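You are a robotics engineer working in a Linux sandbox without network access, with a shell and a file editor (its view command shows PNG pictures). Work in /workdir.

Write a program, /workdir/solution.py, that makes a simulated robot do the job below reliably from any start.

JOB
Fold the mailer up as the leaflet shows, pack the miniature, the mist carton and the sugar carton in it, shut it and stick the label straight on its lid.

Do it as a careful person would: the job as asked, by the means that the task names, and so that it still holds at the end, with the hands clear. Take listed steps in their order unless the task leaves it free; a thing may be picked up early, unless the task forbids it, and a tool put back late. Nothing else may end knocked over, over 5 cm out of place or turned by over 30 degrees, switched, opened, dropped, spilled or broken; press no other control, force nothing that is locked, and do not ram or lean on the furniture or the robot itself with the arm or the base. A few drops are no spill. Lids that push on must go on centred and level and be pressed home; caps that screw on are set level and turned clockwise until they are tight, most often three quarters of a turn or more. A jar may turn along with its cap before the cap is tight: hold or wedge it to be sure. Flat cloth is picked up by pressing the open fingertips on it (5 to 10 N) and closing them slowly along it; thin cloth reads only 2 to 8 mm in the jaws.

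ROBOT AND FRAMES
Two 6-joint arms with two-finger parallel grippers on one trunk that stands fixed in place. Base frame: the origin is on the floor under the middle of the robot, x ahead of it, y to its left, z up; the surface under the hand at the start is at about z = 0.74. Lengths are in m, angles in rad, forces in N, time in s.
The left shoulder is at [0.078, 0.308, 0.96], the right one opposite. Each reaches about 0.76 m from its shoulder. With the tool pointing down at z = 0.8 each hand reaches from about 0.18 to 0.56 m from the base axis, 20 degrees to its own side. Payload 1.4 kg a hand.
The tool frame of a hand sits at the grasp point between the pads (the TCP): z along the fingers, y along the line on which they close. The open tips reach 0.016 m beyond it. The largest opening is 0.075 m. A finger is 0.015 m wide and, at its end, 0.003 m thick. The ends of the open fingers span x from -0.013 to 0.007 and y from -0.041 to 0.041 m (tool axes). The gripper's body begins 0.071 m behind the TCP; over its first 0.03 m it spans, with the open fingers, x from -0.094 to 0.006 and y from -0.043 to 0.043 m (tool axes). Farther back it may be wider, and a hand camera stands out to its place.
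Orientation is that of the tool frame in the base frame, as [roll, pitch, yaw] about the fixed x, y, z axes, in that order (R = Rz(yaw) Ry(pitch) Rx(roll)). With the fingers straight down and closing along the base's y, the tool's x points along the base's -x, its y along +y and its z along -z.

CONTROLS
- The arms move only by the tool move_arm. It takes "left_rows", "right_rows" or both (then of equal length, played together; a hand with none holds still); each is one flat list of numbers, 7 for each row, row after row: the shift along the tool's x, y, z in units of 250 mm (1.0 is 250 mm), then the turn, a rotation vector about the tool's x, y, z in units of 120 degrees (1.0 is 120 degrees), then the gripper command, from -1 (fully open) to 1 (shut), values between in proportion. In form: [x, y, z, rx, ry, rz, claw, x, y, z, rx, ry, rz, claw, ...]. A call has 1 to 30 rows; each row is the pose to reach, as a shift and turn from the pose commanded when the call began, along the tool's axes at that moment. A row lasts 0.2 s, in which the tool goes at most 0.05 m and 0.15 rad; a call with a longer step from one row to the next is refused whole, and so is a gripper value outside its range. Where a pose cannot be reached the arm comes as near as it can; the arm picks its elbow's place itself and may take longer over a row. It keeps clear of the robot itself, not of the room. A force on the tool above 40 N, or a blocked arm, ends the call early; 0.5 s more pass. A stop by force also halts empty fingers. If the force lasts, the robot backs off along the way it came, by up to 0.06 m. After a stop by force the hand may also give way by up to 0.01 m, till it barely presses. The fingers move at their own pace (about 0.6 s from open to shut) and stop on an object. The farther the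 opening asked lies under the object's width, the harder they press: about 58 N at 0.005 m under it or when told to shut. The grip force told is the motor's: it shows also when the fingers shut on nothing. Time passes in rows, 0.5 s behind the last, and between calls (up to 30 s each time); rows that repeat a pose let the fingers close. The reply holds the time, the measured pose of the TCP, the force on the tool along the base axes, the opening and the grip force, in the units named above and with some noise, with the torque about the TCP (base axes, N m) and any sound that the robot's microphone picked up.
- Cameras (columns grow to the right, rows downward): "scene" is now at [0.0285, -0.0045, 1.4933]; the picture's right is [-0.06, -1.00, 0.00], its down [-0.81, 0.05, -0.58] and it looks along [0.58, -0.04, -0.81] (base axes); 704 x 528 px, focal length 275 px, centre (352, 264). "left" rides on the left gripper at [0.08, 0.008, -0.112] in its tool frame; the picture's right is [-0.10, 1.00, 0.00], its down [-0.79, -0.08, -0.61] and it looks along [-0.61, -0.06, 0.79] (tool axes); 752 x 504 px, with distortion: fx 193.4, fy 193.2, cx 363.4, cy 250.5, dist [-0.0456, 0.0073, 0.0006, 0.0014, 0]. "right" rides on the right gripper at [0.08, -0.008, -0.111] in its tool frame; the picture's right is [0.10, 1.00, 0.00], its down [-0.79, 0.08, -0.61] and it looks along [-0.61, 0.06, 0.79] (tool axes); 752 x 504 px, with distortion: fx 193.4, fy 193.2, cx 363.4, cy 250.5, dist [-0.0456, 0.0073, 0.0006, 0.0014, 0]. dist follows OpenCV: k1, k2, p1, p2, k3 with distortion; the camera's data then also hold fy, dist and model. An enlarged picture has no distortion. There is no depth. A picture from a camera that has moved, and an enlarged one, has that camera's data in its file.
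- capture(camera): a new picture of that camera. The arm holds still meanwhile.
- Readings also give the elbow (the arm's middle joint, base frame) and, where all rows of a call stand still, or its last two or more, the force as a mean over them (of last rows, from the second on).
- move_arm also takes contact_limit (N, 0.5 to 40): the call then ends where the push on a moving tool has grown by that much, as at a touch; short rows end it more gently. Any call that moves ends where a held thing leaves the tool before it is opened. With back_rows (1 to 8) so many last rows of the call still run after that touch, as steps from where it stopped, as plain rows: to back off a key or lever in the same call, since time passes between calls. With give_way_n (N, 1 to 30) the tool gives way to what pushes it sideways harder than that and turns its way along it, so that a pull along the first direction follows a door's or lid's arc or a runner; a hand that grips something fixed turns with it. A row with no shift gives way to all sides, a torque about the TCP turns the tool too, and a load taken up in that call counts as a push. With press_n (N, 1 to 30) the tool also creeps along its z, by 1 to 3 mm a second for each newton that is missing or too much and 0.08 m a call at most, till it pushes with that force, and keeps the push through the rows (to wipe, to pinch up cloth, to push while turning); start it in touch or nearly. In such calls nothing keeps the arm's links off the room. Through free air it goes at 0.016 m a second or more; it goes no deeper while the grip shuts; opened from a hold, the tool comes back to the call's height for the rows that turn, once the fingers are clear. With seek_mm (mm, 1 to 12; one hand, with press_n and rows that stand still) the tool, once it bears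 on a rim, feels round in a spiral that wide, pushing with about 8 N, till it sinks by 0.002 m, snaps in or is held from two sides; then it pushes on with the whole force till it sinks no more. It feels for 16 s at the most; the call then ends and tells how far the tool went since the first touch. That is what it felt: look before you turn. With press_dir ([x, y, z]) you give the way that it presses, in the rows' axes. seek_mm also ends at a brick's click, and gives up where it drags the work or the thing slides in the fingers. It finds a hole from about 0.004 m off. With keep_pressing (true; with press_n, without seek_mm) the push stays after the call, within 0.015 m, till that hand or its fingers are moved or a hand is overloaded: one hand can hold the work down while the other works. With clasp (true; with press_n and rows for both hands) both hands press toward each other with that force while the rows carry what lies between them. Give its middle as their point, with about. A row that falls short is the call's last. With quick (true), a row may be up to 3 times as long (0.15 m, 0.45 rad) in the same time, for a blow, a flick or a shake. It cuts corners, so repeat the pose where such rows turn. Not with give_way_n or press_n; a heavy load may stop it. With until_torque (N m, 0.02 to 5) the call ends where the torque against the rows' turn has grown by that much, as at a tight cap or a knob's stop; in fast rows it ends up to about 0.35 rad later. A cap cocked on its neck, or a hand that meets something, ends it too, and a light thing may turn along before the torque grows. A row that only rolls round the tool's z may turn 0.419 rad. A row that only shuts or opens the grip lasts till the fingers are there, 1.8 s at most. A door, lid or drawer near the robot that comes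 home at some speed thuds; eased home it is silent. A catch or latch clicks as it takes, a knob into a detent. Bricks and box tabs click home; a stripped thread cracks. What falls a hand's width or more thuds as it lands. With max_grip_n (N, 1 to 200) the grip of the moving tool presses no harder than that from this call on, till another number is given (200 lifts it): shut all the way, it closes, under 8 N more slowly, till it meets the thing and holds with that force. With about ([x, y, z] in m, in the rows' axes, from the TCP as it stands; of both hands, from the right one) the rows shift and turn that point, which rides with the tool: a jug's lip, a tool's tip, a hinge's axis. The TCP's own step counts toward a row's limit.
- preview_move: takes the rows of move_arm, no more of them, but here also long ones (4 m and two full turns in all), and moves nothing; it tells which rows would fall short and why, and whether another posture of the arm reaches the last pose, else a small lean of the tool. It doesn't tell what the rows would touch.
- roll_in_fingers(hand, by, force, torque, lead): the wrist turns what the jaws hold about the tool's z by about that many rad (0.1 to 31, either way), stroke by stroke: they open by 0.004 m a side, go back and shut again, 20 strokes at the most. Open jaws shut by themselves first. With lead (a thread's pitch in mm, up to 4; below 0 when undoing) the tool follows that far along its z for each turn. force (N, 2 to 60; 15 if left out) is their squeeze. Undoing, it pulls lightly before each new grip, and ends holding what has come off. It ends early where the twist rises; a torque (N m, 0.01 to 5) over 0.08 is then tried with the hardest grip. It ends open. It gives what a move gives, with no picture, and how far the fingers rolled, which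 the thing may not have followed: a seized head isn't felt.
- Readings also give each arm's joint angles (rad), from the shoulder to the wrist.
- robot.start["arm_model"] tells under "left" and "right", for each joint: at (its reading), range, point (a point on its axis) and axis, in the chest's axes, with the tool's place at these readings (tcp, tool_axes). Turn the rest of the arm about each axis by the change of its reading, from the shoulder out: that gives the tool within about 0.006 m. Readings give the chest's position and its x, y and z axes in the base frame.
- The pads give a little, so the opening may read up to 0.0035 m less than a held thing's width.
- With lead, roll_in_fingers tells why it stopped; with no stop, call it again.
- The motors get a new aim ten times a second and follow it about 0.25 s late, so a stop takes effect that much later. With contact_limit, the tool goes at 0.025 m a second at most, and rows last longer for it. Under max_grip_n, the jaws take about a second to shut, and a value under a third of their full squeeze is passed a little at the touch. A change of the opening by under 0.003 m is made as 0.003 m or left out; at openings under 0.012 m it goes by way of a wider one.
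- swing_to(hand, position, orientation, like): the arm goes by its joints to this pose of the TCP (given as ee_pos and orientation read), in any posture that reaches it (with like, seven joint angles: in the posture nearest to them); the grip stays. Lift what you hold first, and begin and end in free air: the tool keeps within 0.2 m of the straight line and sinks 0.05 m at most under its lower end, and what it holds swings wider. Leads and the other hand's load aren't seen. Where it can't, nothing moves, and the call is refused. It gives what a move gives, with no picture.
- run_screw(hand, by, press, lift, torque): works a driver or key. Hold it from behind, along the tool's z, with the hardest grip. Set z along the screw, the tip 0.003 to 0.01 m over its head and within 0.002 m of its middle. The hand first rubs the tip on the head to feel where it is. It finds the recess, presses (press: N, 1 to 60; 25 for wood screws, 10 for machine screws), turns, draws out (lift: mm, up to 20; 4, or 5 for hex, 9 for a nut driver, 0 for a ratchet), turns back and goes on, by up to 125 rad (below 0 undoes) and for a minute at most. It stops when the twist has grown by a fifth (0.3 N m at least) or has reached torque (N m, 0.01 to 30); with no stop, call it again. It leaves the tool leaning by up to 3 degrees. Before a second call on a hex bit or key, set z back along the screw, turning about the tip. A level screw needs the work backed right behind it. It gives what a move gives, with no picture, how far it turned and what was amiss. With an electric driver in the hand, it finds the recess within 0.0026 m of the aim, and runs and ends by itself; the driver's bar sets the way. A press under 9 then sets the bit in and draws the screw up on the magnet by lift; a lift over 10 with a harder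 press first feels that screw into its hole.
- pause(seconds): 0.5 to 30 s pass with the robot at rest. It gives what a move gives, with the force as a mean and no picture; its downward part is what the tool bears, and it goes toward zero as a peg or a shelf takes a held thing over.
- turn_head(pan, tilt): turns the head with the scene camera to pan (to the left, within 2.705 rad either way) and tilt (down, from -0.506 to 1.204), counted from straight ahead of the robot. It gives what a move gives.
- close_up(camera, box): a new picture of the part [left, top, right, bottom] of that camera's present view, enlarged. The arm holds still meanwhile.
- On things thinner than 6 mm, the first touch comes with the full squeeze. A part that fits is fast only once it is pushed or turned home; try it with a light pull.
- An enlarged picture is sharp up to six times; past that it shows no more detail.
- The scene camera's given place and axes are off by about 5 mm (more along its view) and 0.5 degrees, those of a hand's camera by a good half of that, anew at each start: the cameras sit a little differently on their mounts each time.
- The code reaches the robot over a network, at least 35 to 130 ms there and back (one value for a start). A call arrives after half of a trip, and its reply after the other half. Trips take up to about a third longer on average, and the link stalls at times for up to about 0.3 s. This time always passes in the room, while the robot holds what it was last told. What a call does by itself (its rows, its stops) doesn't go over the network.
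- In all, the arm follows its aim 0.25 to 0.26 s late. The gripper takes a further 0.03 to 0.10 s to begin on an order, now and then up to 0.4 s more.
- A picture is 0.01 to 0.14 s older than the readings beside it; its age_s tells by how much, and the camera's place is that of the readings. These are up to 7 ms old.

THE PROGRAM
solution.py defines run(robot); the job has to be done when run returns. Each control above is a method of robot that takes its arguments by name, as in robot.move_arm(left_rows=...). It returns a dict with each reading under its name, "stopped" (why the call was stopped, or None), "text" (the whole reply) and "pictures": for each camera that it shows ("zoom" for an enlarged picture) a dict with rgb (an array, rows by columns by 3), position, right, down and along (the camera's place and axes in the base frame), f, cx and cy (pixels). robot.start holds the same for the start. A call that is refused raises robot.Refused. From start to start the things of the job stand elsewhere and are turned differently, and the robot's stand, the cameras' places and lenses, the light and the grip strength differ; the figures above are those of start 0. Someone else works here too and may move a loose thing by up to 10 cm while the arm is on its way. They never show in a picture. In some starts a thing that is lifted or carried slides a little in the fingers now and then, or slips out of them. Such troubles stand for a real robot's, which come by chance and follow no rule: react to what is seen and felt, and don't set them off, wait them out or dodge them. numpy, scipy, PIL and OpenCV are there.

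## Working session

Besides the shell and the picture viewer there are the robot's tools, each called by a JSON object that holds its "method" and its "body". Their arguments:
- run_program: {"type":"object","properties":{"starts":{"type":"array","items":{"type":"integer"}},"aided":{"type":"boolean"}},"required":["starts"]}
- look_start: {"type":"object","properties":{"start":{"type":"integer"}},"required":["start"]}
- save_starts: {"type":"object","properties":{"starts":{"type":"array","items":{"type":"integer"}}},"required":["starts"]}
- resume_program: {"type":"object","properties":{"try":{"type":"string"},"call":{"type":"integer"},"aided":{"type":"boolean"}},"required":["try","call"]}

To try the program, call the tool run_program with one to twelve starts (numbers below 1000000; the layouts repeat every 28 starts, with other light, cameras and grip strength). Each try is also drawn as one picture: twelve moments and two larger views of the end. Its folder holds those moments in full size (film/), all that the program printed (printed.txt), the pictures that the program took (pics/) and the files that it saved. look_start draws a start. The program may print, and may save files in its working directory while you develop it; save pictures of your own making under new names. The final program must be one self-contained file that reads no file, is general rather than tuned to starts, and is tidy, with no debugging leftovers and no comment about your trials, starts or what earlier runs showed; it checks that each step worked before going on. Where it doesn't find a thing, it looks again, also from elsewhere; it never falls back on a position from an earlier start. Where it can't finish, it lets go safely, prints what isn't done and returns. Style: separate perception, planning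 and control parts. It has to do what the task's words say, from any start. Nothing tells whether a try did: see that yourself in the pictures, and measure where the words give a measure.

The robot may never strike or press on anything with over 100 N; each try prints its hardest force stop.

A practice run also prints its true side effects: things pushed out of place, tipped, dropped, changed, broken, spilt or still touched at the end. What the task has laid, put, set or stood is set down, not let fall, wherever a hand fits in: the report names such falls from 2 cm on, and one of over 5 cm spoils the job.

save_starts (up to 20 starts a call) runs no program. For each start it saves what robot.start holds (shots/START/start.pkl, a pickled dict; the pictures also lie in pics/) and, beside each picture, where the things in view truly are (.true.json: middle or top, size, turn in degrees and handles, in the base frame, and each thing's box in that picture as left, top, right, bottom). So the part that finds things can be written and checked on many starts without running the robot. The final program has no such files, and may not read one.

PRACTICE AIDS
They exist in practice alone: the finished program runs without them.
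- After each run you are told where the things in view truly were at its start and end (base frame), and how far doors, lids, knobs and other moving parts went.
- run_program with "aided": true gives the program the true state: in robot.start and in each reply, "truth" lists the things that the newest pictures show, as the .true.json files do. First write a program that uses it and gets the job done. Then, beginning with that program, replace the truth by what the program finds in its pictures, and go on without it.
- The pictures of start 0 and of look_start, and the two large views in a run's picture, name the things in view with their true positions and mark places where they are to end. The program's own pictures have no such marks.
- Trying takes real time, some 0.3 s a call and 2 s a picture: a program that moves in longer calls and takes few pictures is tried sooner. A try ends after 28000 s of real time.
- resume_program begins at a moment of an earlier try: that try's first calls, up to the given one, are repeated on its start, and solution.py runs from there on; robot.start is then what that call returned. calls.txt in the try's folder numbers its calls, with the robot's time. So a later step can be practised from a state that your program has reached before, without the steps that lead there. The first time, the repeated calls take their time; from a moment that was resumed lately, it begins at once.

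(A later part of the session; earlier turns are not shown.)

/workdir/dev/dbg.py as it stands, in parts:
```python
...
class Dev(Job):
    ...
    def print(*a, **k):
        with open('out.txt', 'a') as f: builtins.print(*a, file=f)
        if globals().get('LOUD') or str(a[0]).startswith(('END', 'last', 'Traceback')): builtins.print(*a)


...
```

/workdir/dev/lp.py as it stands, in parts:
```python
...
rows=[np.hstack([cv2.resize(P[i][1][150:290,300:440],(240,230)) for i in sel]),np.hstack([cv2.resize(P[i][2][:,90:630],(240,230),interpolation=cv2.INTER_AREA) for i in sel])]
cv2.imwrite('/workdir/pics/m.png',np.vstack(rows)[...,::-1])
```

{"method": "run_program", "body": {"starts": [412,427,413,417,405,410,400,401,403,409,421,424], "aided": false}}

```text
start 412: the program ran to its end; ended at 178 s after 171 calls; force stops 0; side effects: gs box right side is still touched; gs box right roll is still touched; gs box right inner is still touched; picture: runs/105_start412/film.png
truly, at the start (base frame, m): mailer middle [0.503, -0.191, 0.741], turned 142.0 degrees; miniature middle [0.365, 0.171, 0.75], turned 4.0 degrees; mailer inside top [0.501, -0.194, 0.743], turned 142.0 degrees; mist carton middle [0.551, 0.236, 0.748], turned 65.0 degrees; sugar carton middle [0.545, 0.107, 0.748], turned -154.0 degrees; label middle [0.446, -0.566, 0.815], turned -66.0 degrees; mailer right back ear middle [0.368, -0.184, 0.741], turned to 0.0 degrees (shut 90.0, open 0.0); mailer right lid wing middle [0.322, -0.249, 0.741], turned to 0.0 degrees (shut 90.0, open 0.0); mailer right outer wall middle [0.404, -0.112, 0.741], turned to -0.0 degrees (shut 90.0, open 0.0); mailer right wall top middle [0.375, -0.089, 0.741], turned to -0.0 degrees (shut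 90.0, open 0.0); mailer back wall middle [0.454, -0.254, 0.741], turned to -0.0 degrees (shut 90.0, open 0.0); mailer lid middle [0.405, -0.315, 0.741], turned to -0.0 degrees (shut 90.0, open 0.0); mailer right inner wall middle [0.347, -0.067, 0.741], turned to -0.0 degrees (shut 90.0, open 0.0); mailer tuck flap middle [0.359, -0.374, 0.741], turned to -0.0 degrees (shut 90.0, open 0.0); mailer right front ear middle [0.466, -0.061, 0.741], turned to -0.0 degrees (shut 90.0, open 0.0); mailer left lid wing middle [0.489, -0.38, 0.741], turned to 0.0 degrees (shut 90.0, open 0.0)
truly, at the end (base frame, m): mailer middle [0.421, -0.131, 0.741], turned -146.0 degrees; miniature middle [0.414, 0.3, 0.75], turned 0.0 degrees; mailer inside top [0.424, -0.135, 0.743], turned -146.0 degrees; mist carton middle [0.551, 0.236, 0.748], turned 65.0 degrees; sugar carton middle [0.525, 0.358, 0.748], turned -150.0 degrees; label middle [0.446, -0.566, 0.815], turned -66.0 degrees; mailer right outer wall middle [0.316, -0.201, 0.741], turned to -0.0 degrees (shut 90.0, open 0.0); mailer right wall top middle [0.285, -0.222, 0.742], turned to 0.1 degrees (shut 90.0, open 0.0); mailer left lid wing middle [0.597, -0.204, 0.742], turned to -0.0 degrees (shut 90.0, open 0.0); mailer right inner wall middle [0.255, -0.242, 0.742], turned to -0.0 degrees (shut 90.0, open 0.0); mailer left back ear middle [0.557, -0.136, 0.742], turned to 0.0 degrees (shut 90.0, open 0.0); mailer right back ear middle [0.373, -0.257, 0.742], turned to 0.0 degrees (shut 90.0, open 0.0); mailer right front ear middle [0.286, -0.127, 0.742], turned to 0.0 degrees (shut 90.0, open 0.0); mailer lid middle [0.509, -0.263, 0.742], turned to 0.0 degrees (shut 90.0, open 0.0); mailer back wall middle [0.466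, -0.198, 0.741], turned to 0.0 degrees (shut 90.0, open 0.0); mailer left outer wall middle [0.527, -0.061, 0.742], turned to 0.0 degrees (shut 90.0, open 0.0)
truly, parts that move: mailer right back ear turns from 90 (shut) to 0 (open) degrees: 0 at the start, 0 to 0 on the way, 0 at the end; mailer right lid wing turns from 90 (shut) to 0 (open) degrees: 0 at the start, 0 to 0 on the way, 0 at the end; mailer right outer wall turns from 90 (shut) to 0 (open) degrees: -0 at the start, -0 to -0 on the way, -0 at the end; mailer right wall top turns from 90 (shut) to 0 (open) degrees: -0 at the start, -0 to 0.1 on the way, 0.1 at the end; mailer back wall turns from 90 (shut) to 0 (open) degrees: -0 at the start, -0 to -0 on the way, 0 at the end; mailer lid turns from 90 (shut) to 0 (open) degrees: -0 at the start, -0 to -0 on the way, 0 at the end; mailer right inner wall turns from 90 (shut) to 0 (open) degrees: -0 at the start, -0 to -0 on the way, -0 at the end; mailer tuck flap turns from 90 (shut) to 0 (open) degrees: -0 at the start, -0 to -0 on the way, 0 at the end
making room: left hand would fall short: row 2, 3, 4 (row 2: the arm would meet the other arm; short by 0.004 m and 0.0 rad; no clear posture reaches the last pose from here; it does with the tool turned by [-0.192, -0.175, 0.017] rad about the base axes)
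the left back ear: left hand would fall short: row 2, 3, 4, 5, 6, 7, 8, 9 (row 2: the arm would meet the other arm; short by 0.014 m and 0.0 rad; no clear posture reaches the last pose from here; it does with the tool turned by [-0.401, -0.349, 0.017] rad about the base axes)
The job is not finished: left hand would fall short: row 2, 3, 4, 5, 6, 7, 8, 9 (row 2: the arm would meet the other arm; short by 0.014 m and 0.0 rad; no clear posture reaches the last pose from here; it does with the tool turned by [-0.401, -0.349, 0.017] rad about the base axes). Not done: the left back ear, the front wall, the left front ear, the right back ear, the right front ear, the back and left walls, the right wall, packing the miniature, packing the mist carton, packing the sugar carton, the left wing, the right wing, the tuck flap, shutting the lid, the label.

start 427: the program ran to its end; ended at 1142 s after 990 calls; force stops 0; side effects: none; picture: runs/105_start427/film.png
truly, at the start (base frame, m): mailer middle [0.372, -0.094, 0.742], turned -81.0 degrees; miniature middle [0.467, 0.265, 0.75], turned 126.0 degrees; mailer inside top [0.376, -0.094, 0.743], turned -81.0 degrees; mist carton middle [0.535, 0.118, 0.748], turned -36.0 degrees; sugar carton middle [0.367, 0.403, 0.748], turned -176.0 degrees; label middle [0.418, -0.403, 0.815], turned -61.0 degrees; mailer front wall middle [0.294, -0.106, 0.742], turned to -0.0 degrees (shut 90.0, open 0.0); mailer right front ear middle [0.312, -0.215, 0.742], turned to -0.0 degrees (shut 90.0, open 0.0); mailer right outer wall middle [0.392, -0.22, 0.742], turned to 0.1 degrees (shut 90.0, open 0.0); mailer right wall top middle [0.397, -0.256, 0.742], turned to -0.0 degrees (shut 90.0, open 0.0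); mailer left front ear middle [0.278, 0.003, 0.742], turned to 0.0 degrees (shut 90.0, open 0.0); mailer back wall middle [0.452, -0.082, 0.741], turned to 0.0 degrees (shut 90.0, open 0.0); mailer right back ear middle [0.467, -0.192, 0.741], turned to 0.0 degrees (shut 90.0, open 0.0); mailer right inner wall middle [0.403, -0.292, 0.742], turned to -0.0 degrees (shut 90.0, open 0.0); mailer left outer wall middle [0.353, 0.031, 0.742], turned to 0.0 degrees (shut 90.0, open 0.0); mailer left back ear middle [0.433, 0.026, 0.742], turned to 0.0 degrees (shut 90.0, open 0.0)
truly, at the end (base frame, m): mailer middle [0.39, -0.002, 0.741], turned -81.0 degrees; mailer inside top [0.394, -0.002, 0.743], turned -81.0 degrees; sugar carton middle [0.389, -0.001, 0.788], turned 100.0 degrees; label middle [0.388, -0.004, 0.808], turned -81.0 degrees; label feeder middle [0.462, -0.379, 0.777], turned -61.0 degrees
truly, parts that move: mailer front wall turns from 90 (shut) to 0 (open) degrees: -0 at the start, -0 to 147.1 on the way, 89.2 at the end; mailer right front ear turns from 90 (shut) to 0 (open) degrees: -0 at the start, -27.9 to 153.5 on the way, 89.4 at the end; mailer right outer wall turns from 90 (shut) to 0 (open) degrees: 0.1 at the start, -0 to 90.3 on the way, 89.6 at the end; mailer right wall top turns from 90 (shut) to 0 (open) degrees: -0 at the start, -0.1 to 99.3 on the way, 81.9 at the end; mailer left front ear turns from 90 (shut) to 0 (open) degrees: 0 at the start, -27.9 to 154.3 on the way, 89.7 at the end; mailer back wall turns from 90 (shut) to 0 (open) degrees: 0 at the start, 0 to 91.2 on the way, 91.1 at the end; mailer right back ear turns from 90 (shut) to 0 (open) degrees: 0 at the start, 0 to 161.4 on the way, 89.4 at the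 end; mailer right inner wall turns from 90 (shut) to 0 (open) degrees: -0 at the start, -0 to 110.3 on the way, 97.4 at the end

start 413: the program ran to its end; ended at 1104 s after 971 calls; force stops 0; side effects: none; picture: runs/105_start413/film.png
truly, at the start (base frame, m): mailer middle [0.403, -0.153, 0.741], turned -60.0 degrees; miniature middle [0.58, 0.169, 0.75], turned 65.0 degrees; mailer inside top [0.406, -0.151, 0.743], turned -60.0 degrees; mist carton middle [0.336, 0.347, 0.748], turned -31.0 degrees; sugar carton middle [0.396, 0.16, 0.748], turned 84.0 degrees; label middle [0.357, -0.459, 0.815], turned -84.0 degrees; mailer left front ear middle [0.28, -0.098, 0.741], turned to -0.0 degrees (shut 90.0, open 0.0); mailer front wall middle [0.334, -0.194, 0.741], turned to 0.0 degrees (shut 90.0, open 0.0); mailer left outer wall middle [0.339, -0.044, 0.741], turned to -0.0 degrees (shut 90.0, open 0.0); mailer left wall top middle [0.32, -0.012, 0.741], turned to -0.0 degrees (shut 90.0, open 0.0); mailer left inner wall middle [0.302, 0.019, 0.741], turned to -0.0 degrees (shut 90.0, open 0.0); mailer left back ear middle [0.415, -0.019, 0.741], turned to 0.0 degrees (shut 90.0, open 0.0); mailer back wall middle [0.472, -0.113, 0.741], turned to -0.0 degrees (shut 90.0, open 0.0); mailer right front ear middle [0.391, -0.288, 0.741], turned to -0.0 degrees (shut 90.0, open 0.0); mailer right outer wall middle [0.467, -0.263, 0.741], turned to -0.0 degrees (shut 90.0, open 0.0); mailer right back ear middle [0.526, -0.209, 0.741], turned to 0.0 degrees (shut 90.0, open 0.0)
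truly, at the end (base frame, m): sugar carton middle [0.417, -0.013, 0.788], turned 92.0 degrees; label middle [0.42, -0.025, 0.808], turned -90.0 degrees; label feeder middle [0.406, -0.454, 0.777], turned -84.0 degrees
truly, parts that move: mailer left front ear turns from 90 (shut) to 0 (open) degrees: -0 at the start, -21.4 to 155.8 on the way, 89.4 at the end; mailer front wall turns from 90 (shut) to 0 (open) degrees: 0 at the start, 0 to 144.1 on the way, 89.2 at the end; mailer left outer wall turns from 90 (shut) to 0 (open) degrees: -0 at the start, -4.3 to 90.3 on the way, 89.6 at the end; mailer left wall top turns from 90 (shut) to 0 (open) degrees: -0 at the start, -0.2 to 95.9 on the way, 94.7 at the end; mailer left inner wall turns from 90 (shut) to 0 (open) degrees: -0 at the start, -0 to 110.1 on the way, 84.6 at the end; mailer left back ear turns from 90 (shut) to 0 (open) degrees: 0 at the start, 0 to 167.3 on the way, 89.4 at the end; mailer back wall turns from 90 (shut) to 0 (open) degrees: -0 at the start, -0 to 91.2 on the way, 91.1 at the end; mailer right front ear turns from 90 (shut) to 0 (open) degrees: -0 at the start, -21.1 to 155.8 on the way, 89.4 at the end

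start 417: the program ran to its end; ended at 1104 s after 1091 calls; force stops 0; side effects: gs box on the floor; picture: runs/105_start417/film.png
truly, at the start (base frame, m): mailer middle [0.448, 0.048, 0.741], turned -37.0 degrees; miniature middle [0.331, 0.373, 0.75], turned 97.0 degrees; mailer inside top [0.45, 0.051, 0.743], turned -37.0 degrees; mist carton middle [0.606, 0.375, 0.748], turned 53.0 degrees; sugar carton middle [0.516, 0.405, 0.748], turned 73.0 degrees; label middle [0.345, -0.246, 0.815], turned -105.0 degrees; label feeder middle [0.393, -0.259, 0.777], turned -105.0 degrees; mailer right front ear middle [0.489, -0.081, 0.741], turned to -0.0 degrees (shut 90.0, open 0.0); mailer left inner wall middle [0.288, 0.168, 0.741], turned to -0.0 degrees (shut 90.0, open 0.0); mailer front wall middle [0.4, -0.016, 0.741], turned to -0.0 degrees (shut 90.0, open 0.0)
truly, at the end (base frame, m): miniature middle [0.313, 0.508, 0.75], turned 121.0 degrees; mist carton middle [0.431, 0.486, 0.748], turned 61.0 degrees; sugar carton middle [0.508, 0.461, 0.748], turned 60.0 degrees; label middle [0.345, -0.246, 0.815], turned -105.0 degrees; label feeder middle [0.393, -0.259, 0.777], turned -105.0 degrees
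truly, parts that move: mailer right front ear turns from 90 (shut) to 0 (open) degrees: -0 at the start, -26.1 to 152.5 on the way, 73.2 at the end; mailer left inner wall turns from 90 (shut) to 0 (open) degrees: -0 at the start, -0 to 109.3 on the way, 99 at the end; mailer front wall turns from 90 (shut) to 0 (open) degrees: -0 at the start, -0 to 145.9 on the way, 60.5 at the end; mailer left lid wing turns from 90 (shut) to 0 (open) degrees: 0 at the start, 0 to 0.4 on the way, 0.4 at the end; mailer left back ear turns from 90 (shut) to 0 (open) degrees: 0 at the start, 0 to 162.1 on the way, 89.4 at the end; mailer left outer wall turns from 90 (shut) to 0 (open) degrees: -0 at the start, -3.1 to 90.2 on the way, 89.6 at the end; mailer left wall top turns from 90 (shut) to 0 (open) degrees: -0 at the start, -0.1 to 98.4 on the way, 80.3 at the end; mailer back wall turns from 90 (shut) to 0 (open) degrees: -0 at the start, -0.9 to 89.1 on the way, 87.9 at the end
the back and left walls: the right hand cannot reach [ 0.482 -0.06   0.815]
making room: a move was stopped (a hand comes too close to the robot)
making room: a move was stopped (a hand comes too close to the robot)
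making room: a move was stopped (a hand comes too close to the robot)
making room: a move was stopped (a hand comes too close to the robot)
making room: a move was stopped (a hand comes too close to the robot)
making room: a move was stopped (a hand comes too close to the robot)
the right wall: the mailer cannot be brought to its place
The job is not finished: the mailer is out of shape at the step "the right wall". Not done: the right wall, packing the miniature, packing the mist carton, packing the sugar carton, the left wing, the right wing, the tuck flap, shutting the lid, the label.

start 405: the program ran to its end; ended at 827 s after 637 calls; force stops 0; side effects: none; picture: runs/105_start405/film.png
truly, at the start (base frame, m): mailer middle [0.528, -0.081, 0.741], turned 136.0 degrees; miniature middle [0.613, 0.236, 0.75], turned -25.0 degrees; mailer inside top [0.525, -0.084, 0.743], turned 136.0 degrees; mist carton middle [0.6, 0.396, 0.748], turned 134.0 degrees; sugar carton middle [0.415, 0.289, 0.748], turned -25.0 degrees; label middle [0.441, -0.363, 0.815], turned -94.0 degrees; mailer right lid wing middle [0.341, -0.119, 0.741], turned to 0.0 degrees (shut 90.0, open 0.0); mailer right back ear middle [0.394, -0.06, 0.741], turned to 0.0 degrees (shut 90.0, open 0.0); mailer lid middle [0.417, -0.194, 0.741], turned to -0.0 degrees (shut 90.0, open 0.0); mailer tuck flap middle [0.364, -0.247, 0.741], turned to -0.0 degrees (shut 90.0, open 0.0); mailer back wall middle [0.471, -0.138, 0.741], turned to -0.0 degrees (shut 90.0, open 0.0); mailer right outer wall middle [0.437, 0.008, 0.741], turned to -0.0 degrees (shut 90.0, open 0.0); mailer right wall top middle [0.411, 0.034, 0.741], turned to -0.0 degrees (shut 90.0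, open 0.0); mailer right inner wall middle [0.385, 0.059, 0.741], turned to -0.0 degrees (shut 90.0, open 0.0); mailer left lid wing middle [0.493, -0.268, 0.741], turned to 0.0 degrees (shut 90.0, open 0.0); mailer left back ear middle [0.551, -0.214, 0.741], turned to 0.0 degrees (shut 90.0, open 0.0)
truly, at the end (base frame, m): mailer middle [0.423, -0.042, 0.762], turned -104.0 degrees; miniature middle [0.483, 0.488, 0.75], turned -30.0 degrees; mist carton middle [0.6, 0.396, 0.748], turned 134.0 degrees; sugar carton middle [0.412, 0.399, 0.748], turned 0.0 degrees; label middle [0.441, -0.363, 0.815], turned -94.0 degrees; label feeder middle [0.491, -0.367, 0.777], turned -94.0 degrees; mailer right inner wall middle [0.376, -0.236, 0.762], turned to 0.1 degrees (shut 90.0, open 0.0); mailer right wall top middle [0.384, -0.201, 0.762], turned to -0.1 degrees (shut 90.0, open 0.0)
truly, parts that move: mailer right lid wing turns from 90 (shut) to 0 (open) degrees: 0 at the start, 0 to 1.3 on the way, 1.2 at the end; mailer right back ear turns from 90 (shut) to 0 (open) degrees: 0 at the start, 0 to 162 on the way, 88.3 at the end; mailer lid turns from 90 (shut) to 0 (open) degrees: -0 at the start, -45.4 to -0 on the way, -22.3 at the end; mailer tuck flap turns from 90 (shut) to 0 (open) degrees: -0 at the start, -3.5 to 0.3 on the way, -1.5 at the end; mailer back wall turns from 90 (shut) to 0 (open) degrees: -0 at the start, -0.1 to 88.3 on the way, 41.2 at the end; mailer right outer wall turns from 90 (shut) to 0 (open) degrees: -0 at the start, -0 to 1.4 on the way, 0.3 at the end; mailer right wall top turns from 90 (shut) to 0 (open) degrees: -0 at the start, -0.1 to 0.2 on the way, -0.1 at the end; mailer right inner wall turns from 90 (shut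) to 0 (open) degrees: -0 at the start, -0 to 0.1 on the way, 0.1 at the end
the back and left walls: the left hand cannot reach [0.488 0.219 0.8  ]
The job is not finished: the mailer is out of shape at the step "the back and left walls". Not done: the back and left walls, the right wall, packing the miniature, packing the mist carton, packing the sugar carton, the left wing, the right wing, the tuck flap, shutting the lid, the label.

start 410: the program ran to its end; ended at 1240 s after 998 calls; force stops 0; side effects: none; picture: runs/105_start410/film.png
truly, at the start (base frame, m): mailer middle [0.381, -0.032, 0.741], turned -90.0 degrees; miniature middle [0.473, 0.344, 0.75], turned -97.0 degrees; mailer inside top [0.385, -0.032, 0.743], turned -90.0 degrees; mist carton middle [0.583, 0.349, 0.748], turned -86.0 degrees; sugar carton middle [0.518, 0.23, 0.748], turned 171.0 degrees; label middle [0.421, -0.379, 0.815], turned -108.0 degrees; mailer right front ear middle [0.302, -0.142, 0.741], turned to -0.0 degrees (shut 90.0, open 0.0); mailer front wall middle [0.302, -0.032, 0.741], turned to 0.0 degrees (shut 90.0, open 0.0); mailer right outer wall middle [0.381, -0.159, 0.741], turned to -0.0 degrees (shut 90.0, open 0.0); mailer right wall top middle [0.38, -0.196, 0.741], turned to -0.0 degrees (shut 90.0, open 0.0); mailer left front ear middle [0.304, 0.078, 0.741], turned to -0.0 degrees (shut 90.0, open 0.0); mailer right inner wall middle [0.38, -0.232, 0.741], turned to -0.0 degrees (shut 90.0, open 0.0); mailer right back ear middle [0.459, -0.143, 0.741], turned to 0.0 degrees (shut 90.0, open 0.0); mailer back wall middle [0.462, -0.033, 0.741], turned to -0.0 degrees (shut 90.0, open 0.0); mailer left outer wall middle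 [0.382, 0.095, 0.741], turned to -0.0 degrees (shut 90.0, open 0.0); mailer left wall top middle [0.382, 0.132, 0.741], turned to -0.0 degrees (shut 90.0, open 0.0)
truly, at the end (base frame, m): mailer middle [0.394, 0.006, 0.741], turned -80.0 degrees; miniature middle [0.393, 0.01, 0.753], turned -80.0 degrees; mist carton middle [0.393, 0.011, 0.771], turned -80.0 degrees; sugar carton middle [0.391, 0.007, 0.788], turned 100.0 degrees; label middle [0.399, 0.006, 0.808], turned -80.0 degrees; label feeder middle [0.469, -0.394, 0.777], turned -108.0 degrees
truly, parts that move: mailer right front ear turns from 90 (shut) to 0 (open) degrees: -0 at the start, -27.9 to 154.9 on the way, 89.4 at the end; mailer front wall turns from 90 (shut) to 0 (open) degrees: 0 at the start, 0 to 146.8 on the way, 89.2 at the end; mailer right outer wall turns from 90 (shut) to 0 (open) degrees: -0 at the start, -0 to 90.3 on the way, 89.6 at the end; mailer right wall top turns from 90 (shut) to 0 (open) degrees: -0 at the start, -0.1 to 99.2 on the way, 81.5 at the end; mailer left front ear turns from 90 (shut) to 0 (open) degrees: -0 at the start, -27.9 to 151.6 on the way, 89.4 at the end; mailer right inner wall turns from 90 (shut) to 0 (open) degrees: -0 at the start, -0 to 110.3 on the way, 97.8 at the end; mailer right back ear turns from 90 (shut) to 0 (open) degrees: 0 at the start, 0 to 164.2 on the way, 89.4 at the end; mailer back wall turns from 90 (shut) to 0 (open) degrees: -0 at the start, -0 to 91.2 on the way, 91.1 at the end

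start 400: the program ran to its end; ended at 1162 s after 991 calls; force stops 0; side effects: none; picture: runs/105_start400/film.png
truly, at the start (base frame, m): mailer middle [0.329, -0.158, 0.741], turned -113.0 degrees; miniature middle [0.333, 0.326, 0.75], turned -147.0 degrees; mailer inside top [0.333, -0.16, 0.743], turned -113.0 degrees; mist carton middle [0.526, -0.019, 0.748], turned 43.0 degrees; sugar carton middle [0.511, 0.215, 0.748], turned -66.0 degrees; label middle [0.478, -0.415, 0.815], turned -77.0 degrees; mailer back wall middle [0.403, -0.189, 0.741], turned to -0.0 degrees (shut 90.0, open 0.0); mailer right outer wall middle [0.28, -0.275, 0.741], turned to -0.0 degrees (shut 90.0, open 0.0); mailer right back ear middle [0.358, -0.29, 0.741], turned to 0.0 degrees (shut 90.0, open 0.0); mailer front wall middle [0.256, -0.127, 0.741], turned to 0.0 degrees (shut 90.0, open 0.0); mailer right wall top middle [0.265, -0.309, 0.741], turned to -0.0 degrees (shut 90.0, open 0.0); mailer right front ear middle [0.214, -0.229, 0.741], turned to -0.0 degrees (shut 90.0, open 0.0); mailer lid middle [0.475, -0.22, 0.741], turned to -0.0 degrees (shut 90.0, open 0.0); mailer right lid wing middle [0.433, -0.317, 0.741], turned to 0.0 degrees (shut 90.0, open 0.0); mailer right inner wall middle [0.251, -0.342, 0.741], turned to -0.0 degrees (shut 90.0, open 0.0); mailer left back ear middle [0.445, -0.087, 0.741], turned to 0.0 degrees (shut 90.0, open 0.0)
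truly, at the end (base frame, m): mailer middle [0.388, -0.018, 0.741], turned -86.0 degrees; mist carton middle [0.394, -0.017, 0.771], turned -86.0 degrees; sugar carton middle [0.387, -0.015, 0.788], turned -86.0 degrees; label middle [0.388, -0.016, 0.808], turned -86.0 degrees; label feeder middle [0.527, -0.404, 0.777], turned -77.0 degrees
truly, parts that move: mailer back wall turns from 90 (shut) to 0 (open) degrees: -0 at the start, -0 to 91.2 on the way, 91.1 at the end; mailer right outer wall turns from 90 (shut) to 0 (open) degrees: -0 at the start, -0 to 90.3 on the way, 89.6 at the end; mailer right back ear turns from 90 (shut) to 0 (open) degrees: 0 at the start, 0 to 162.2 on the way, 89.4 at the end; mailer front wall turns from 90 (shut) to 0 (open) degrees: 0 at the start, 0 to 147.8 on the way, 89.2 at the end; mailer right wall top turns from 90 (shut) to 0 (open) degrees: -0 at the start, -0.1 to 99.2 on the way, 82.2 at the end; mailer right front ear turns from 90 (shut) to 0 (open) degrees: -0 at the start, -31 to 156.2 on the way, 89.4 at the end; mailer lid turns from 90 (shut) to 0 (open) degrees: -0 at the start, -49.8 to 91.5 on the way, 91.5 at the end; mailer right lid wing turns from 90 (shut) to 0 (open) degrees: 0 at the start, 0 to 172 on the way, 100.4 at the end

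start 401: the program ran to its end; ended at 1110 s after 956 calls; force stops 0; side effects: none; picture: runs/105_start401/film.png
truly, at the start (base frame, m): mailer middle [0.407, -0.098, 0.741], turned -96.0 degrees; miniature middle [0.366, 0.369, 0.75], turned 95.0 degrees; mailer inside top [0.411, -0.098, 0.743], turned -96.0 degrees; mist carton middle [0.528, 0.111, 0.748], turned 109.0 degrees; sugar carton middle [0.615, 0.227, 0.748], turned 146.0 degrees; label middle [0.493, -0.399, 0.815], turned -69.0 degrees; mailer right front ear middle [0.317, -0.199, 0.741], turned to -0.0 degrees (shut 90.0, open 0.0); mailer right outer wall middle [0.394, -0.224, 0.741], turned to -0.0 degrees (shut 90.0, open 0.0); mailer front wall middle [0.327, -0.089, 0.741], turned to -0.0 degrees (shut 90.0, open 0.0); mailer right wall top middle [0.39, -0.26, 0.741], turned to -0.0 degrees (shut 90.0, open 0.0); mailer right back ear middle [0.473, -0.215, 0.741], turned to 0.0 degrees (shut 90.0, open 0.0); mailer right inner wall middle [0.386, -0.296, 0.741], turned to -0.0 degrees (shut 90.0, open 0.0); mailer back wall middle [0.486, -0.106, 0.741], turned to -0.0 degrees (shut 90.0, open 0.0); mailer left front ear middle [0.34, 0.02, 0.741], turned to -0.0 degrees (shut 90.0, open 0.0); mailer right lid wing middle [0.552, -0.219, 0.741], turned to 0.0 degrees (shut 90.0, open 0.0); mailer left outer wall middle [0.42, 0.029, 0.741], turned to -0.0 degrees (shut 90.0, open 0.0)
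truly, at the end (base frame, m): mailer middle [0.418, -0.022, 0.741], turned -90.0 degrees; mailer inside top [0.422, -0.022, 0.743], turned -90.0 degrees; sugar carton middle [0.417, -0.016, 0.788], turned 90.0 degrees; label middle [0.422, -0.023, 0.808], turned -90.0 degrees; label feeder middle [0.54, -0.381, 0.777], turned -69.0 degrees
truly, parts that move: mailer right front ear turns from 90 (shut) to 0 (open) degrees: -0 at the start, -31.8 to 155.8 on the way, 89.4 at the end; mailer right outer wall turns from 90 (shut) to 0 (open) degrees: -0 at the start, -0 to 90.3 on the way, 89.6 at the end; mailer front wall turns from 90 (shut) to 0 (open) degrees: -0 at the start, -0 to 148 on the way, 89.2 at the end; mailer right wall top turns from 90 (shut) to 0 (open) degrees: -0 at the start, -0.1 to 99.3 on the way, 82.2 at the end; mailer right back ear turns from 90 (shut) to 0 (open) degrees: 0 at the start, 0 to 163.7 on the way, 89.4 at the end; mailer right inner wall turns from 90 (shut) to 0 (open) degrees: -0 at the start, -0 to 110.3 on the way, 97.2 at the end; mailer back wall turns from 90 (shut) to 0 (open) degrees: -0 at the start, -0.1 to 91.2 on the way, 91.1 at the end; mailer left front ear turns from 90 (shut) to 0 (open) degrees: -0 at the start, -31.8 to 153.8 on the way, 89.4 at the end

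start 403: the program ran to its end; ended at 1552 s after 1236 calls; force stops 1, the hardest at 45 N; side effects: none; picture: runs/105_start403/film.png
truly, at the start (base frame, m): mailer middle [0.357, -0.059, 0.741], turned 57.0 degrees; miniature middle [0.247, 0.242, 0.75], turned 112.0 degrees; mailer inside top [0.354, -0.057, 0.743], turned 57.0 degrees; mist carton middle [0.348, 0.162, 0.748], turned -57.0 degrees; sugar carton middle [0.371, 0.279, 0.748], turned -129.0 degrees; label middle [0.27, -0.424, 0.815], turned -57.0 degrees; mailer left front ear middle [0.363, -0.194, 0.741], turned to -0.0 degrees (shut 90.0, open 0.0); mailer left outer wall middle [0.288, -0.166, 0.741], turned to -0.0 degrees (shut 90.0, open 0.0); mailer left wall top middle [0.268, -0.197, 0.741], turned to -0.0 degrees (shut 90.0, open 0.0); mailer front wall middle [0.424, -0.103, 0.741], turned to -0.0 degrees (shut 90.0, open 0.0); mailer right lid wing middle [0.283, 0.116, 0.741], turned to 0.0 degrees (shut 90.0, open 0.0); mailer left inner wall middle [0.248, -0.227, 0.741], turned to -0.0 degrees (shut 90.0, open 0.0); mailer right back ear middle [0.352, 0.076, 0.741], turned to 0.0 degrees (shut 90.0, open 0.0); mailer left back ear middle [0.231, -0.109, 0.741], turned to 0.0 degrees (shut 90.0, open 0.0); mailer right inner wall middle [0.466, 0.108, 0.741], turned to -0.0 degrees (shut 90.0, open 0.0); mailer right wall top middle [0.447, 0.078, 0.741], turned to -0.0 degrees (shut 90.0, open 0.0)
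truly, at the end (base frame, m): mailer middle [0.398, -0.032, 0.741], turned -88.0 degrees; sugar carton middle [0.398, -0.031, 0.788], turned 92.0 degrees; label middle [0.393, -0.033, 0.808], turned -86.0 degrees; label feeder middle [0.312, -0.396, 0.777], turned -57.0 degrees
truly, parts that move: mailer left front ear turns from 90 (shut) to 0 (open) degrees: -0 at the start, -27.9 to 154.2 on the way, 89.6 at the end; mailer left outer wall turns from 90 (shut) to 0 (open) degrees: -0 at the start, -4.6 to 90.4 on the way, 89.6 at the end; mailer left wall top turns from 90 (shut) to 0 (open) degrees: -0 at the start, -0.3 to 98.7 on the way, 82.2 at the end; mailer front wall turns from 90 (shut) to 0 (open) degrees: -0 at the start, -0 to 147 on the way, 89.2 at the end; mailer right lid wing turns from 90 (shut) to 0 (open) degrees: 0 at the start, 0 to 172 on the way, 100.7 at the end; mailer left inner wall turns from 90 (shut) to 0 (open) degrees: -0 at the start, -0 to 110.1 on the way, 97.1 at the end; mailer right back ear turns from 90 (shut) to 0 (open) degrees: 0 at the start, 0 to 169.7 on the way, 89.4 at the end; mailer left back ear turns from 90 (shut) to 0 (open) degrees: 0 at the start, 0 to 169.7 on the way, 89.9 at the end
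making room: a move was stopped (stopped in row 1 (right hand): the force on the tool passed its limit at 45 N (the readings are from after the stop); the commanded pose is now the measured one)

start 409: the program ran to its end; ended at 1298 s after 1175 calls; force stops 0; side effects: none; picture: runs/105_start409/film.png
truly, at the start (base frame, m): mailer middle [0.29, -0.065, 0.741], turned -95.0 degrees; miniature middle [0.416, 0.206, 0.75], turned -114.0 degrees; mailer inside top [0.294, -0.065, 0.743], turned -95.0 degrees; mist carton middle [0.286, 0.259, 0.748], turned -9.0 degrees; sugar carton middle [0.22, 0.12, 0.748], turned 94.0 degrees; label middle [0.299, -0.44, 0.815], turned -81.0 degrees; mailer right back ear middle [0.359, -0.181, 0.741], turned to 0.0 degrees (shut 90.0, open 0.0); mailer right outer wall middle [0.279, -0.191, 0.741], turned to -0.0 degrees (shut 90.0, open 0.0); mailer right lid wing middle [0.438, -0.184, 0.741], turned to 0.0 degrees (shut 90.0, open 0.0); mailer back wall middle [0.37, -0.072, 0.741], turned to -0.0 degrees (shut 90.0, open 0.0); mailer right wall top middle [0.276, -0.228, 0.741], turned to -0.0 degrees (shut 90.0, open 0.0); mailer right inner wall middle [0.273, -0.264, 0.741], turned to -0.0 degrees (shut 90.0, open 0.0); mailer lid middle [0.448, -0.078, 0.741], turned to -0.0 degrees (shut 90.0, open 0.0); mailer left inner wall middle [0.307, 0.134, 0.741], turned to -0.0 degrees (shut 90.0, open 0.0); mailer left wall top middle [0.304, 0.099, 0.741], turned to -0.0 degrees (shut 90.0, open 0.0); mailer right front ear middle [0.203, -0.168, 0.741], turned to -0.0 degrees (shut 90.0, open 0.0)
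truly, at the end (base frame, m): mailer middle [0.414, 0.026, 0.741], turned -74.0 degrees; mist carton middle [0.411, 0.026, 0.771], turned -75.0 degrees; sugar carton middle [0.411, 0.03, 0.788], turned 104.0 degrees; label middle [0.418, 0.024, 0.808], turned -75.0 degrees; label feeder middle [0.348, -0.432, 0.777], turned -81.0 degrees
truly, parts that move: mailer right back ear turns from 90 (shut) to 0 (open) degrees: 0 at the start, 0 to 164.4 on the way, 89.4 at the end; mailer right outer wall turns from 90 (shut) to 0 (open) degrees: -0 at the start, -0 to 90 on the way, 89.6 at the end; mailer right lid wing turns from 90 (shut) to 0 (open) degrees: 0 at the start, 0 to 172 on the way, 99.9 at the end; mailer back wall turns from 90 (shut) to 0 (open) degrees: -0 at the start, -0 to 91.2 on the way, 91.1 at the end; mailer right wall top turns from 90 (shut) to 0 (open) degrees: -0 at the start, -0.1 to 98.1 on the way, 82.2 at the end; mailer right inner wall turns from 90 (shut) to 0 (open) degrees: -0 at the start, -0 to 110.4 on the way, 97.1 at the end; mailer lid turns from 90 (shut) to 0 (open) degrees: -0 at the start, -46.9 to 91.5 on the way, 91.5 at the end; mailer left inner wall turns from 90 (shut) to 0 (open) degrees: -0 at the start, -0 to 110.2 on the way, 84.6 at the end
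shutting the lid: the flap does not go in

start 421: the program ran to its end; ended at 1214 s after 983 calls; force stops 0; side effects: none; picture: runs/105_start421/film.png
truly, at the start (base frame, m): mailer middle [0.46, 0.029, 0.741], turned -130.0 degrees; miniature middle [0.349, 0.379, 0.75], turned 31.0 degrees; mailer inside top [0.463, 0.027, 0.743], turned -130.0 degrees; mist carton middle [0.401, 0.246, 0.748], turned -131.0 degrees; sugar carton middle [0.541, 0.383, 0.748], turned 162.0 degrees; label middle [0.324, -0.42, 0.815], turned -65.0 degrees; mailer right front ear middle [0.329, -0.006, 0.741], turned to -0.0 degrees (shut 90.0, open 0.0); mailer right inner wall middle [0.332, -0.125, 0.741], turned to -0.0 degrees (shut 90.0, open 0.0); mailer right wall top middle [0.355, -0.097, 0.741], turned to -0.0 degrees (shut 90.0, open 0.0); mailer right outer wall middle [0.379, -0.069, 0.741], turned to -0.0 degrees (shut 90.0, open 0.0); mailer left front ear middle [0.469, 0.164, 0.741], turned to -0.0 degrees (shut 90.0, open 0.0); mailer right back ear middle [0.45, -0.106, 0.741], turned to 0.0 degrees (shut 90.0, open 0.0); mailer front wall middle [0.398, 0.08, 0.741], turned to -0.0 degrees (shut 90.0, open 0.0); mailer left wall top middle [0.564, 0.155, 0.741], turned to -0.0 degrees (shut 90.0, open 0.0); mailer left outer wall middle [0.541, 0.127, 0.741], turned to -0.0 degrees (shut 90.0, open 0.0); mailer back wall middle [0.521, -0.022, 0.741], turned to -0.0 degrees (shut 90.0, open 0.0)
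truly, at the end (base frame, m): mailer middle [0.39, -0.003, 0.741], turned -88.0 degrees; sugar carton middle [0.39, 0.003, 0.788], turned 92.0 degrees; label middle [0.392, -0.002, 0.808], turned -88.0 degrees; label feeder middle [0.369, -0.399, 0.777], turned -65.0 degrees
truly, parts that move: mailer right front ear turns from 90 (shut) to 0 (open) degrees: -0 at the start, -27.9 to 155.7 on the way, 89.4 at the end; mailer right inner wall turns from 90 (shut) to 0 (open) degrees: -0 at the start, -0 to 110.2 on the way, 98.3 at the end; mailer right wall top turns from 90 (shut) to 0 (open) degrees: -0 at the start, -0.1 to 99.2 on the way, 81 at the end; mailer right outer wall turns from 90 (shut) to 0 (open) degrees: -0 at the start, -0 to 90.3 on the way, 89.7 at the end; mailer left front ear turns from 90 (shut) to 0 (open) degrees: -0 at the start, -28 to 152.5 on the way, 89.4 at the end; mailer right back ear turns from 90 (shut) to 0 (open) degrees: 0 at the start, 0 to 162.5 on the way, 89.4 at the end; mailer front wall turns from 90 (shut) to 0 (open) degrees: -0 at the start, -0 to 147.1 on the way, 89.2 at the end; mailer left wall top turns from 90 (shut) to 0 (open) degrees: -0 at the start, -0.2 to 98.1 on the way, 94.7 at the end

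start 424: the program ran to its end; ended at 1139 s after 976 calls; force stops 0; side effects: none; picture: runs/105_start424/film.png
truly, at the start (base frame, m): mailer middle [0.42, -0.05, 0.741], turned -95.0 degrees; miniature middle [0.465, 0.323, 0.75], turned -29.0 degrees; mailer inside top [0.424, -0.051, 0.743], turned -95.0 degrees; mist carton middle [0.565, 0.154, 0.748], turned 82.0 degrees; sugar carton middle [0.587, 0.311, 0.748], turned 28.0 degrees; label middle [0.551, -0.352, 0.815], turned -90.0 degrees; mailer right front ear middle [0.332, -0.153, 0.741], turned to -0.0 degrees (shut 90.0, open 0.0); mailer front wall middle [0.341, -0.043, 0.741], turned to -0.0 degrees (shut 90.0, open 0.0); mailer right outer wall middle [0.409, -0.177, 0.741], turned to -0.0 degrees (shut 90.0, open 0.0); mailer right wall top middle [0.406, -0.213, 0.741], turned to -0.0 degrees (shut 90.0, open 0.0); mailer right inner wall middle [0.402, -0.249, 0.741], turned to -0.0 degrees (shut 90.0, open 0.0); mailer right back ear middle [0.489, -0.167, 0.741], turned to 0.0 degrees (shut 90.0, open 0.0); mailer left front ear middle [0.352, 0.067, 0.741], turned to -0.0 degrees (shut 90.0, open 0.0); mailer back wall middle [0.5, -0.058, 0.741], turned to -0.0 degrees (shut 90.0, open 0.0); mailer left outer wall middle [0.432, 0.076, 0.741], turned to -0.0 degrees (shut 90.0, open 0.0); mailer right lid wing middle [0.568, -0.17, 0.741], turned to 0.0 degrees (shut 90.0, open 0.0)
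truly, at the end (base frame, m): mailer middle [0.426, -0.078, 0.741], turned -88.0 degrees; sugar carton middle [0.425, -0.073, 0.788], turned -88.0 degrees; label middle [0.424, -0.079, 0.809], turned -89.0 degrees; mailer right wall top middle [0.428, -0.168, 0.809], turned to 81.5 degrees (shut 90.0, open 0.0); mailer right outer wall middle [0.429, -0.172, 0.775], turned to 89.6 degrees (shut 90.0, open 0.0); mailer right inner wall middle [0.428, -0.165, 0.777], turned to 97.8 degrees (shut 90.0, open 0.0); label feeder middle [0.601, -0.352, 0.777], turned -90.0 degrees
truly, parts that move: mailer right front ear turns from 90 (shut) to 0 (open) degrees: -0 at the start, -25.6 to 153.9 on the way, 89.4 at the end; mailer front wall turns from 90 (shut) to 0 (open) degrees: -0 at the start, -0 to 145.7 on the way, 89.2 at the end; mailer right outer wall turns from 90 (shut) to 0 (open) degrees: -0 at the start, -0 to 90.3 on the way, 89.6 at the end; mailer right wall top turns from 90 (shut) to 0 (open) degrees: -0 at the start, -0.1 to 99.2 on the way, 81.5 at the end; mailer right inner wall turns from 90 (shut) to 0 (open) degrees: -0 at the start, -0 to 110.3 on the way, 97.8 at the end; mailer right back ear turns from 90 (shut) to 0 (open) degrees: 0 at the start, 0 to 161.6 on the way, 89.4 at the end; mailer left front ear turns from 90 (shut) to 0 (open) degrees: -0 at the start, -25.8 to 150.7 on the way, 89.4 at the end; mailer back wall turns from 90 (shut) to 0 (open) degrees: -0 at the start, -0 to 91.2 on the way, 91.1 at the end
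```

```bash
cd /workdir
cat > dev/zs.py <<'E'
"""zs.py RUN_startN [n...]: list or montage of the zoom pictures of a run"""
import glob,cv2,numpy as np,os,sys
opt=dict(a.split('=') for a in sys.argv[1:] if '=' in a); args=[a for a in sys.argv[1:] if '=' not in a]
ims=[]; w=int(opt.get('w',400)); c=int(opt.get('cols',4))
for a in args:
    if '_' in a:
        fs={int(os.path.basename(f).split('_')[0]):f for f in glob.glob(f'/workdir/runs/{a}/pics/*_zoom.png')}
        if len(args)==1: print(*sorted(fs))
        continue
    lo,hi=map(int,(a.split('-')*2)[:2]) if '-' in a else (int(a),int(a))
    for n in sorted(fs):
        if lo<=n<=hi:
            im=cv2.resize(cv2.imread(fs[n]),(w,w*3//4),interpolation=cv2.INTER_AREA); cv2.putText(im,str(n),(4,16),0,0.55,(0,0,255),2); ims.append(im)
if ims:
    while len(ims)%c and len(ims)>c: ims.append(0*ims[0])
    cv2.imwrite('/workdir/pics/m.png',np.vstack([np.hstack(ims[i:i+c]) for i in range(0,len(ims),c)]))
E
python3 dev/zs.py 105_start417; python3 dev/zs.py 105_start405; python3 dev/zs.py 105_start412; python3 dev/zs.py 105_start403;  python3 dev/zs.py 105_start409
```

```text
5 6 7 8 9 76 77 78 82 86 106 110 113 131 134 208 211 312 315 337 340 344 360 363 431 434 458 459 492 525 528 544 547 552 553 560 563 567 572 573 603 614 625 626 629 686 689 694 695 706 707 710 715 716 728 729 732 737 738 747 750 755 756 766 769 774 775 776 787 788 789 790 808 809 810 811 812 854 895 896 897 898 899 943 984 985 986 987 988 991 1062 1063 1064 1065 1066 1092 1093 1094 1095 1096 1108 1109 1110 1111 1112 1123 1124 1125 1126 1127 1130 1131 1132 1133 1134 1135 1136 1137 1138 1139 1142 1143 1144 1145 1146
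5 6 7 8 9 77 78 79 80 110 146 150 167 173 176 196 197 200 204 223 226 300 303 306 322 325 421 424 427 443 446 468 471 539 542 545 561 564 585 589 592 607 610 615 616 647 657 668 669 670 671 672 678 679 680 681 682 685 686 687 688 689
5 6 7 8 9 75 76 77 78 86 121 158 161
5 6 7 8 9 76 77 78 79 115 153 156 178 179 180 184 187 212 213 219 258 261 280 281 282 287 291 313 314 318 321 339 342 346 361 365 437 440 443 459 462 556 560 581 584 587 603 606 629 674 677 698 701 705 720 723 728 729 759 767 779 780 783 827 830 835 844 847 863 866 899 902 907 917 918 936 937 938 939 940 977 978 1014 1015 1052 1055 1060 1080 1083 1089 1098 1101 1106 1126 1129 1134 1144 1147 1152 1172 1175 1190 1238 1239 1240 1261 1262 1296
5 6 7 8 9 76 77 78 79 101 102 103 104 105 143 147 166 170 245 248 252 268 271 365 369 393 396 399 415 418 489 492 513 514 549 554 555 586 594 605 606 610 641 645 650 659 662 678 681 715 718 723 732 733 770 771 806 807 843 846 851 872 875 880 889 893 898 918 921 926 949 952 967 1027 1028 1031 1046 1102 1103 1104 1109 1110 1113 1128 1178 1179 1180 1199 1200 1234
```

```bash
cd /workdir && python3 dev/zs.py 105_start417 686 694 706 715 728 737 747 755 766 774 787 808 854 895 943 984 991 1062 1092 1108 w=360
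```

```text
(no output)
```

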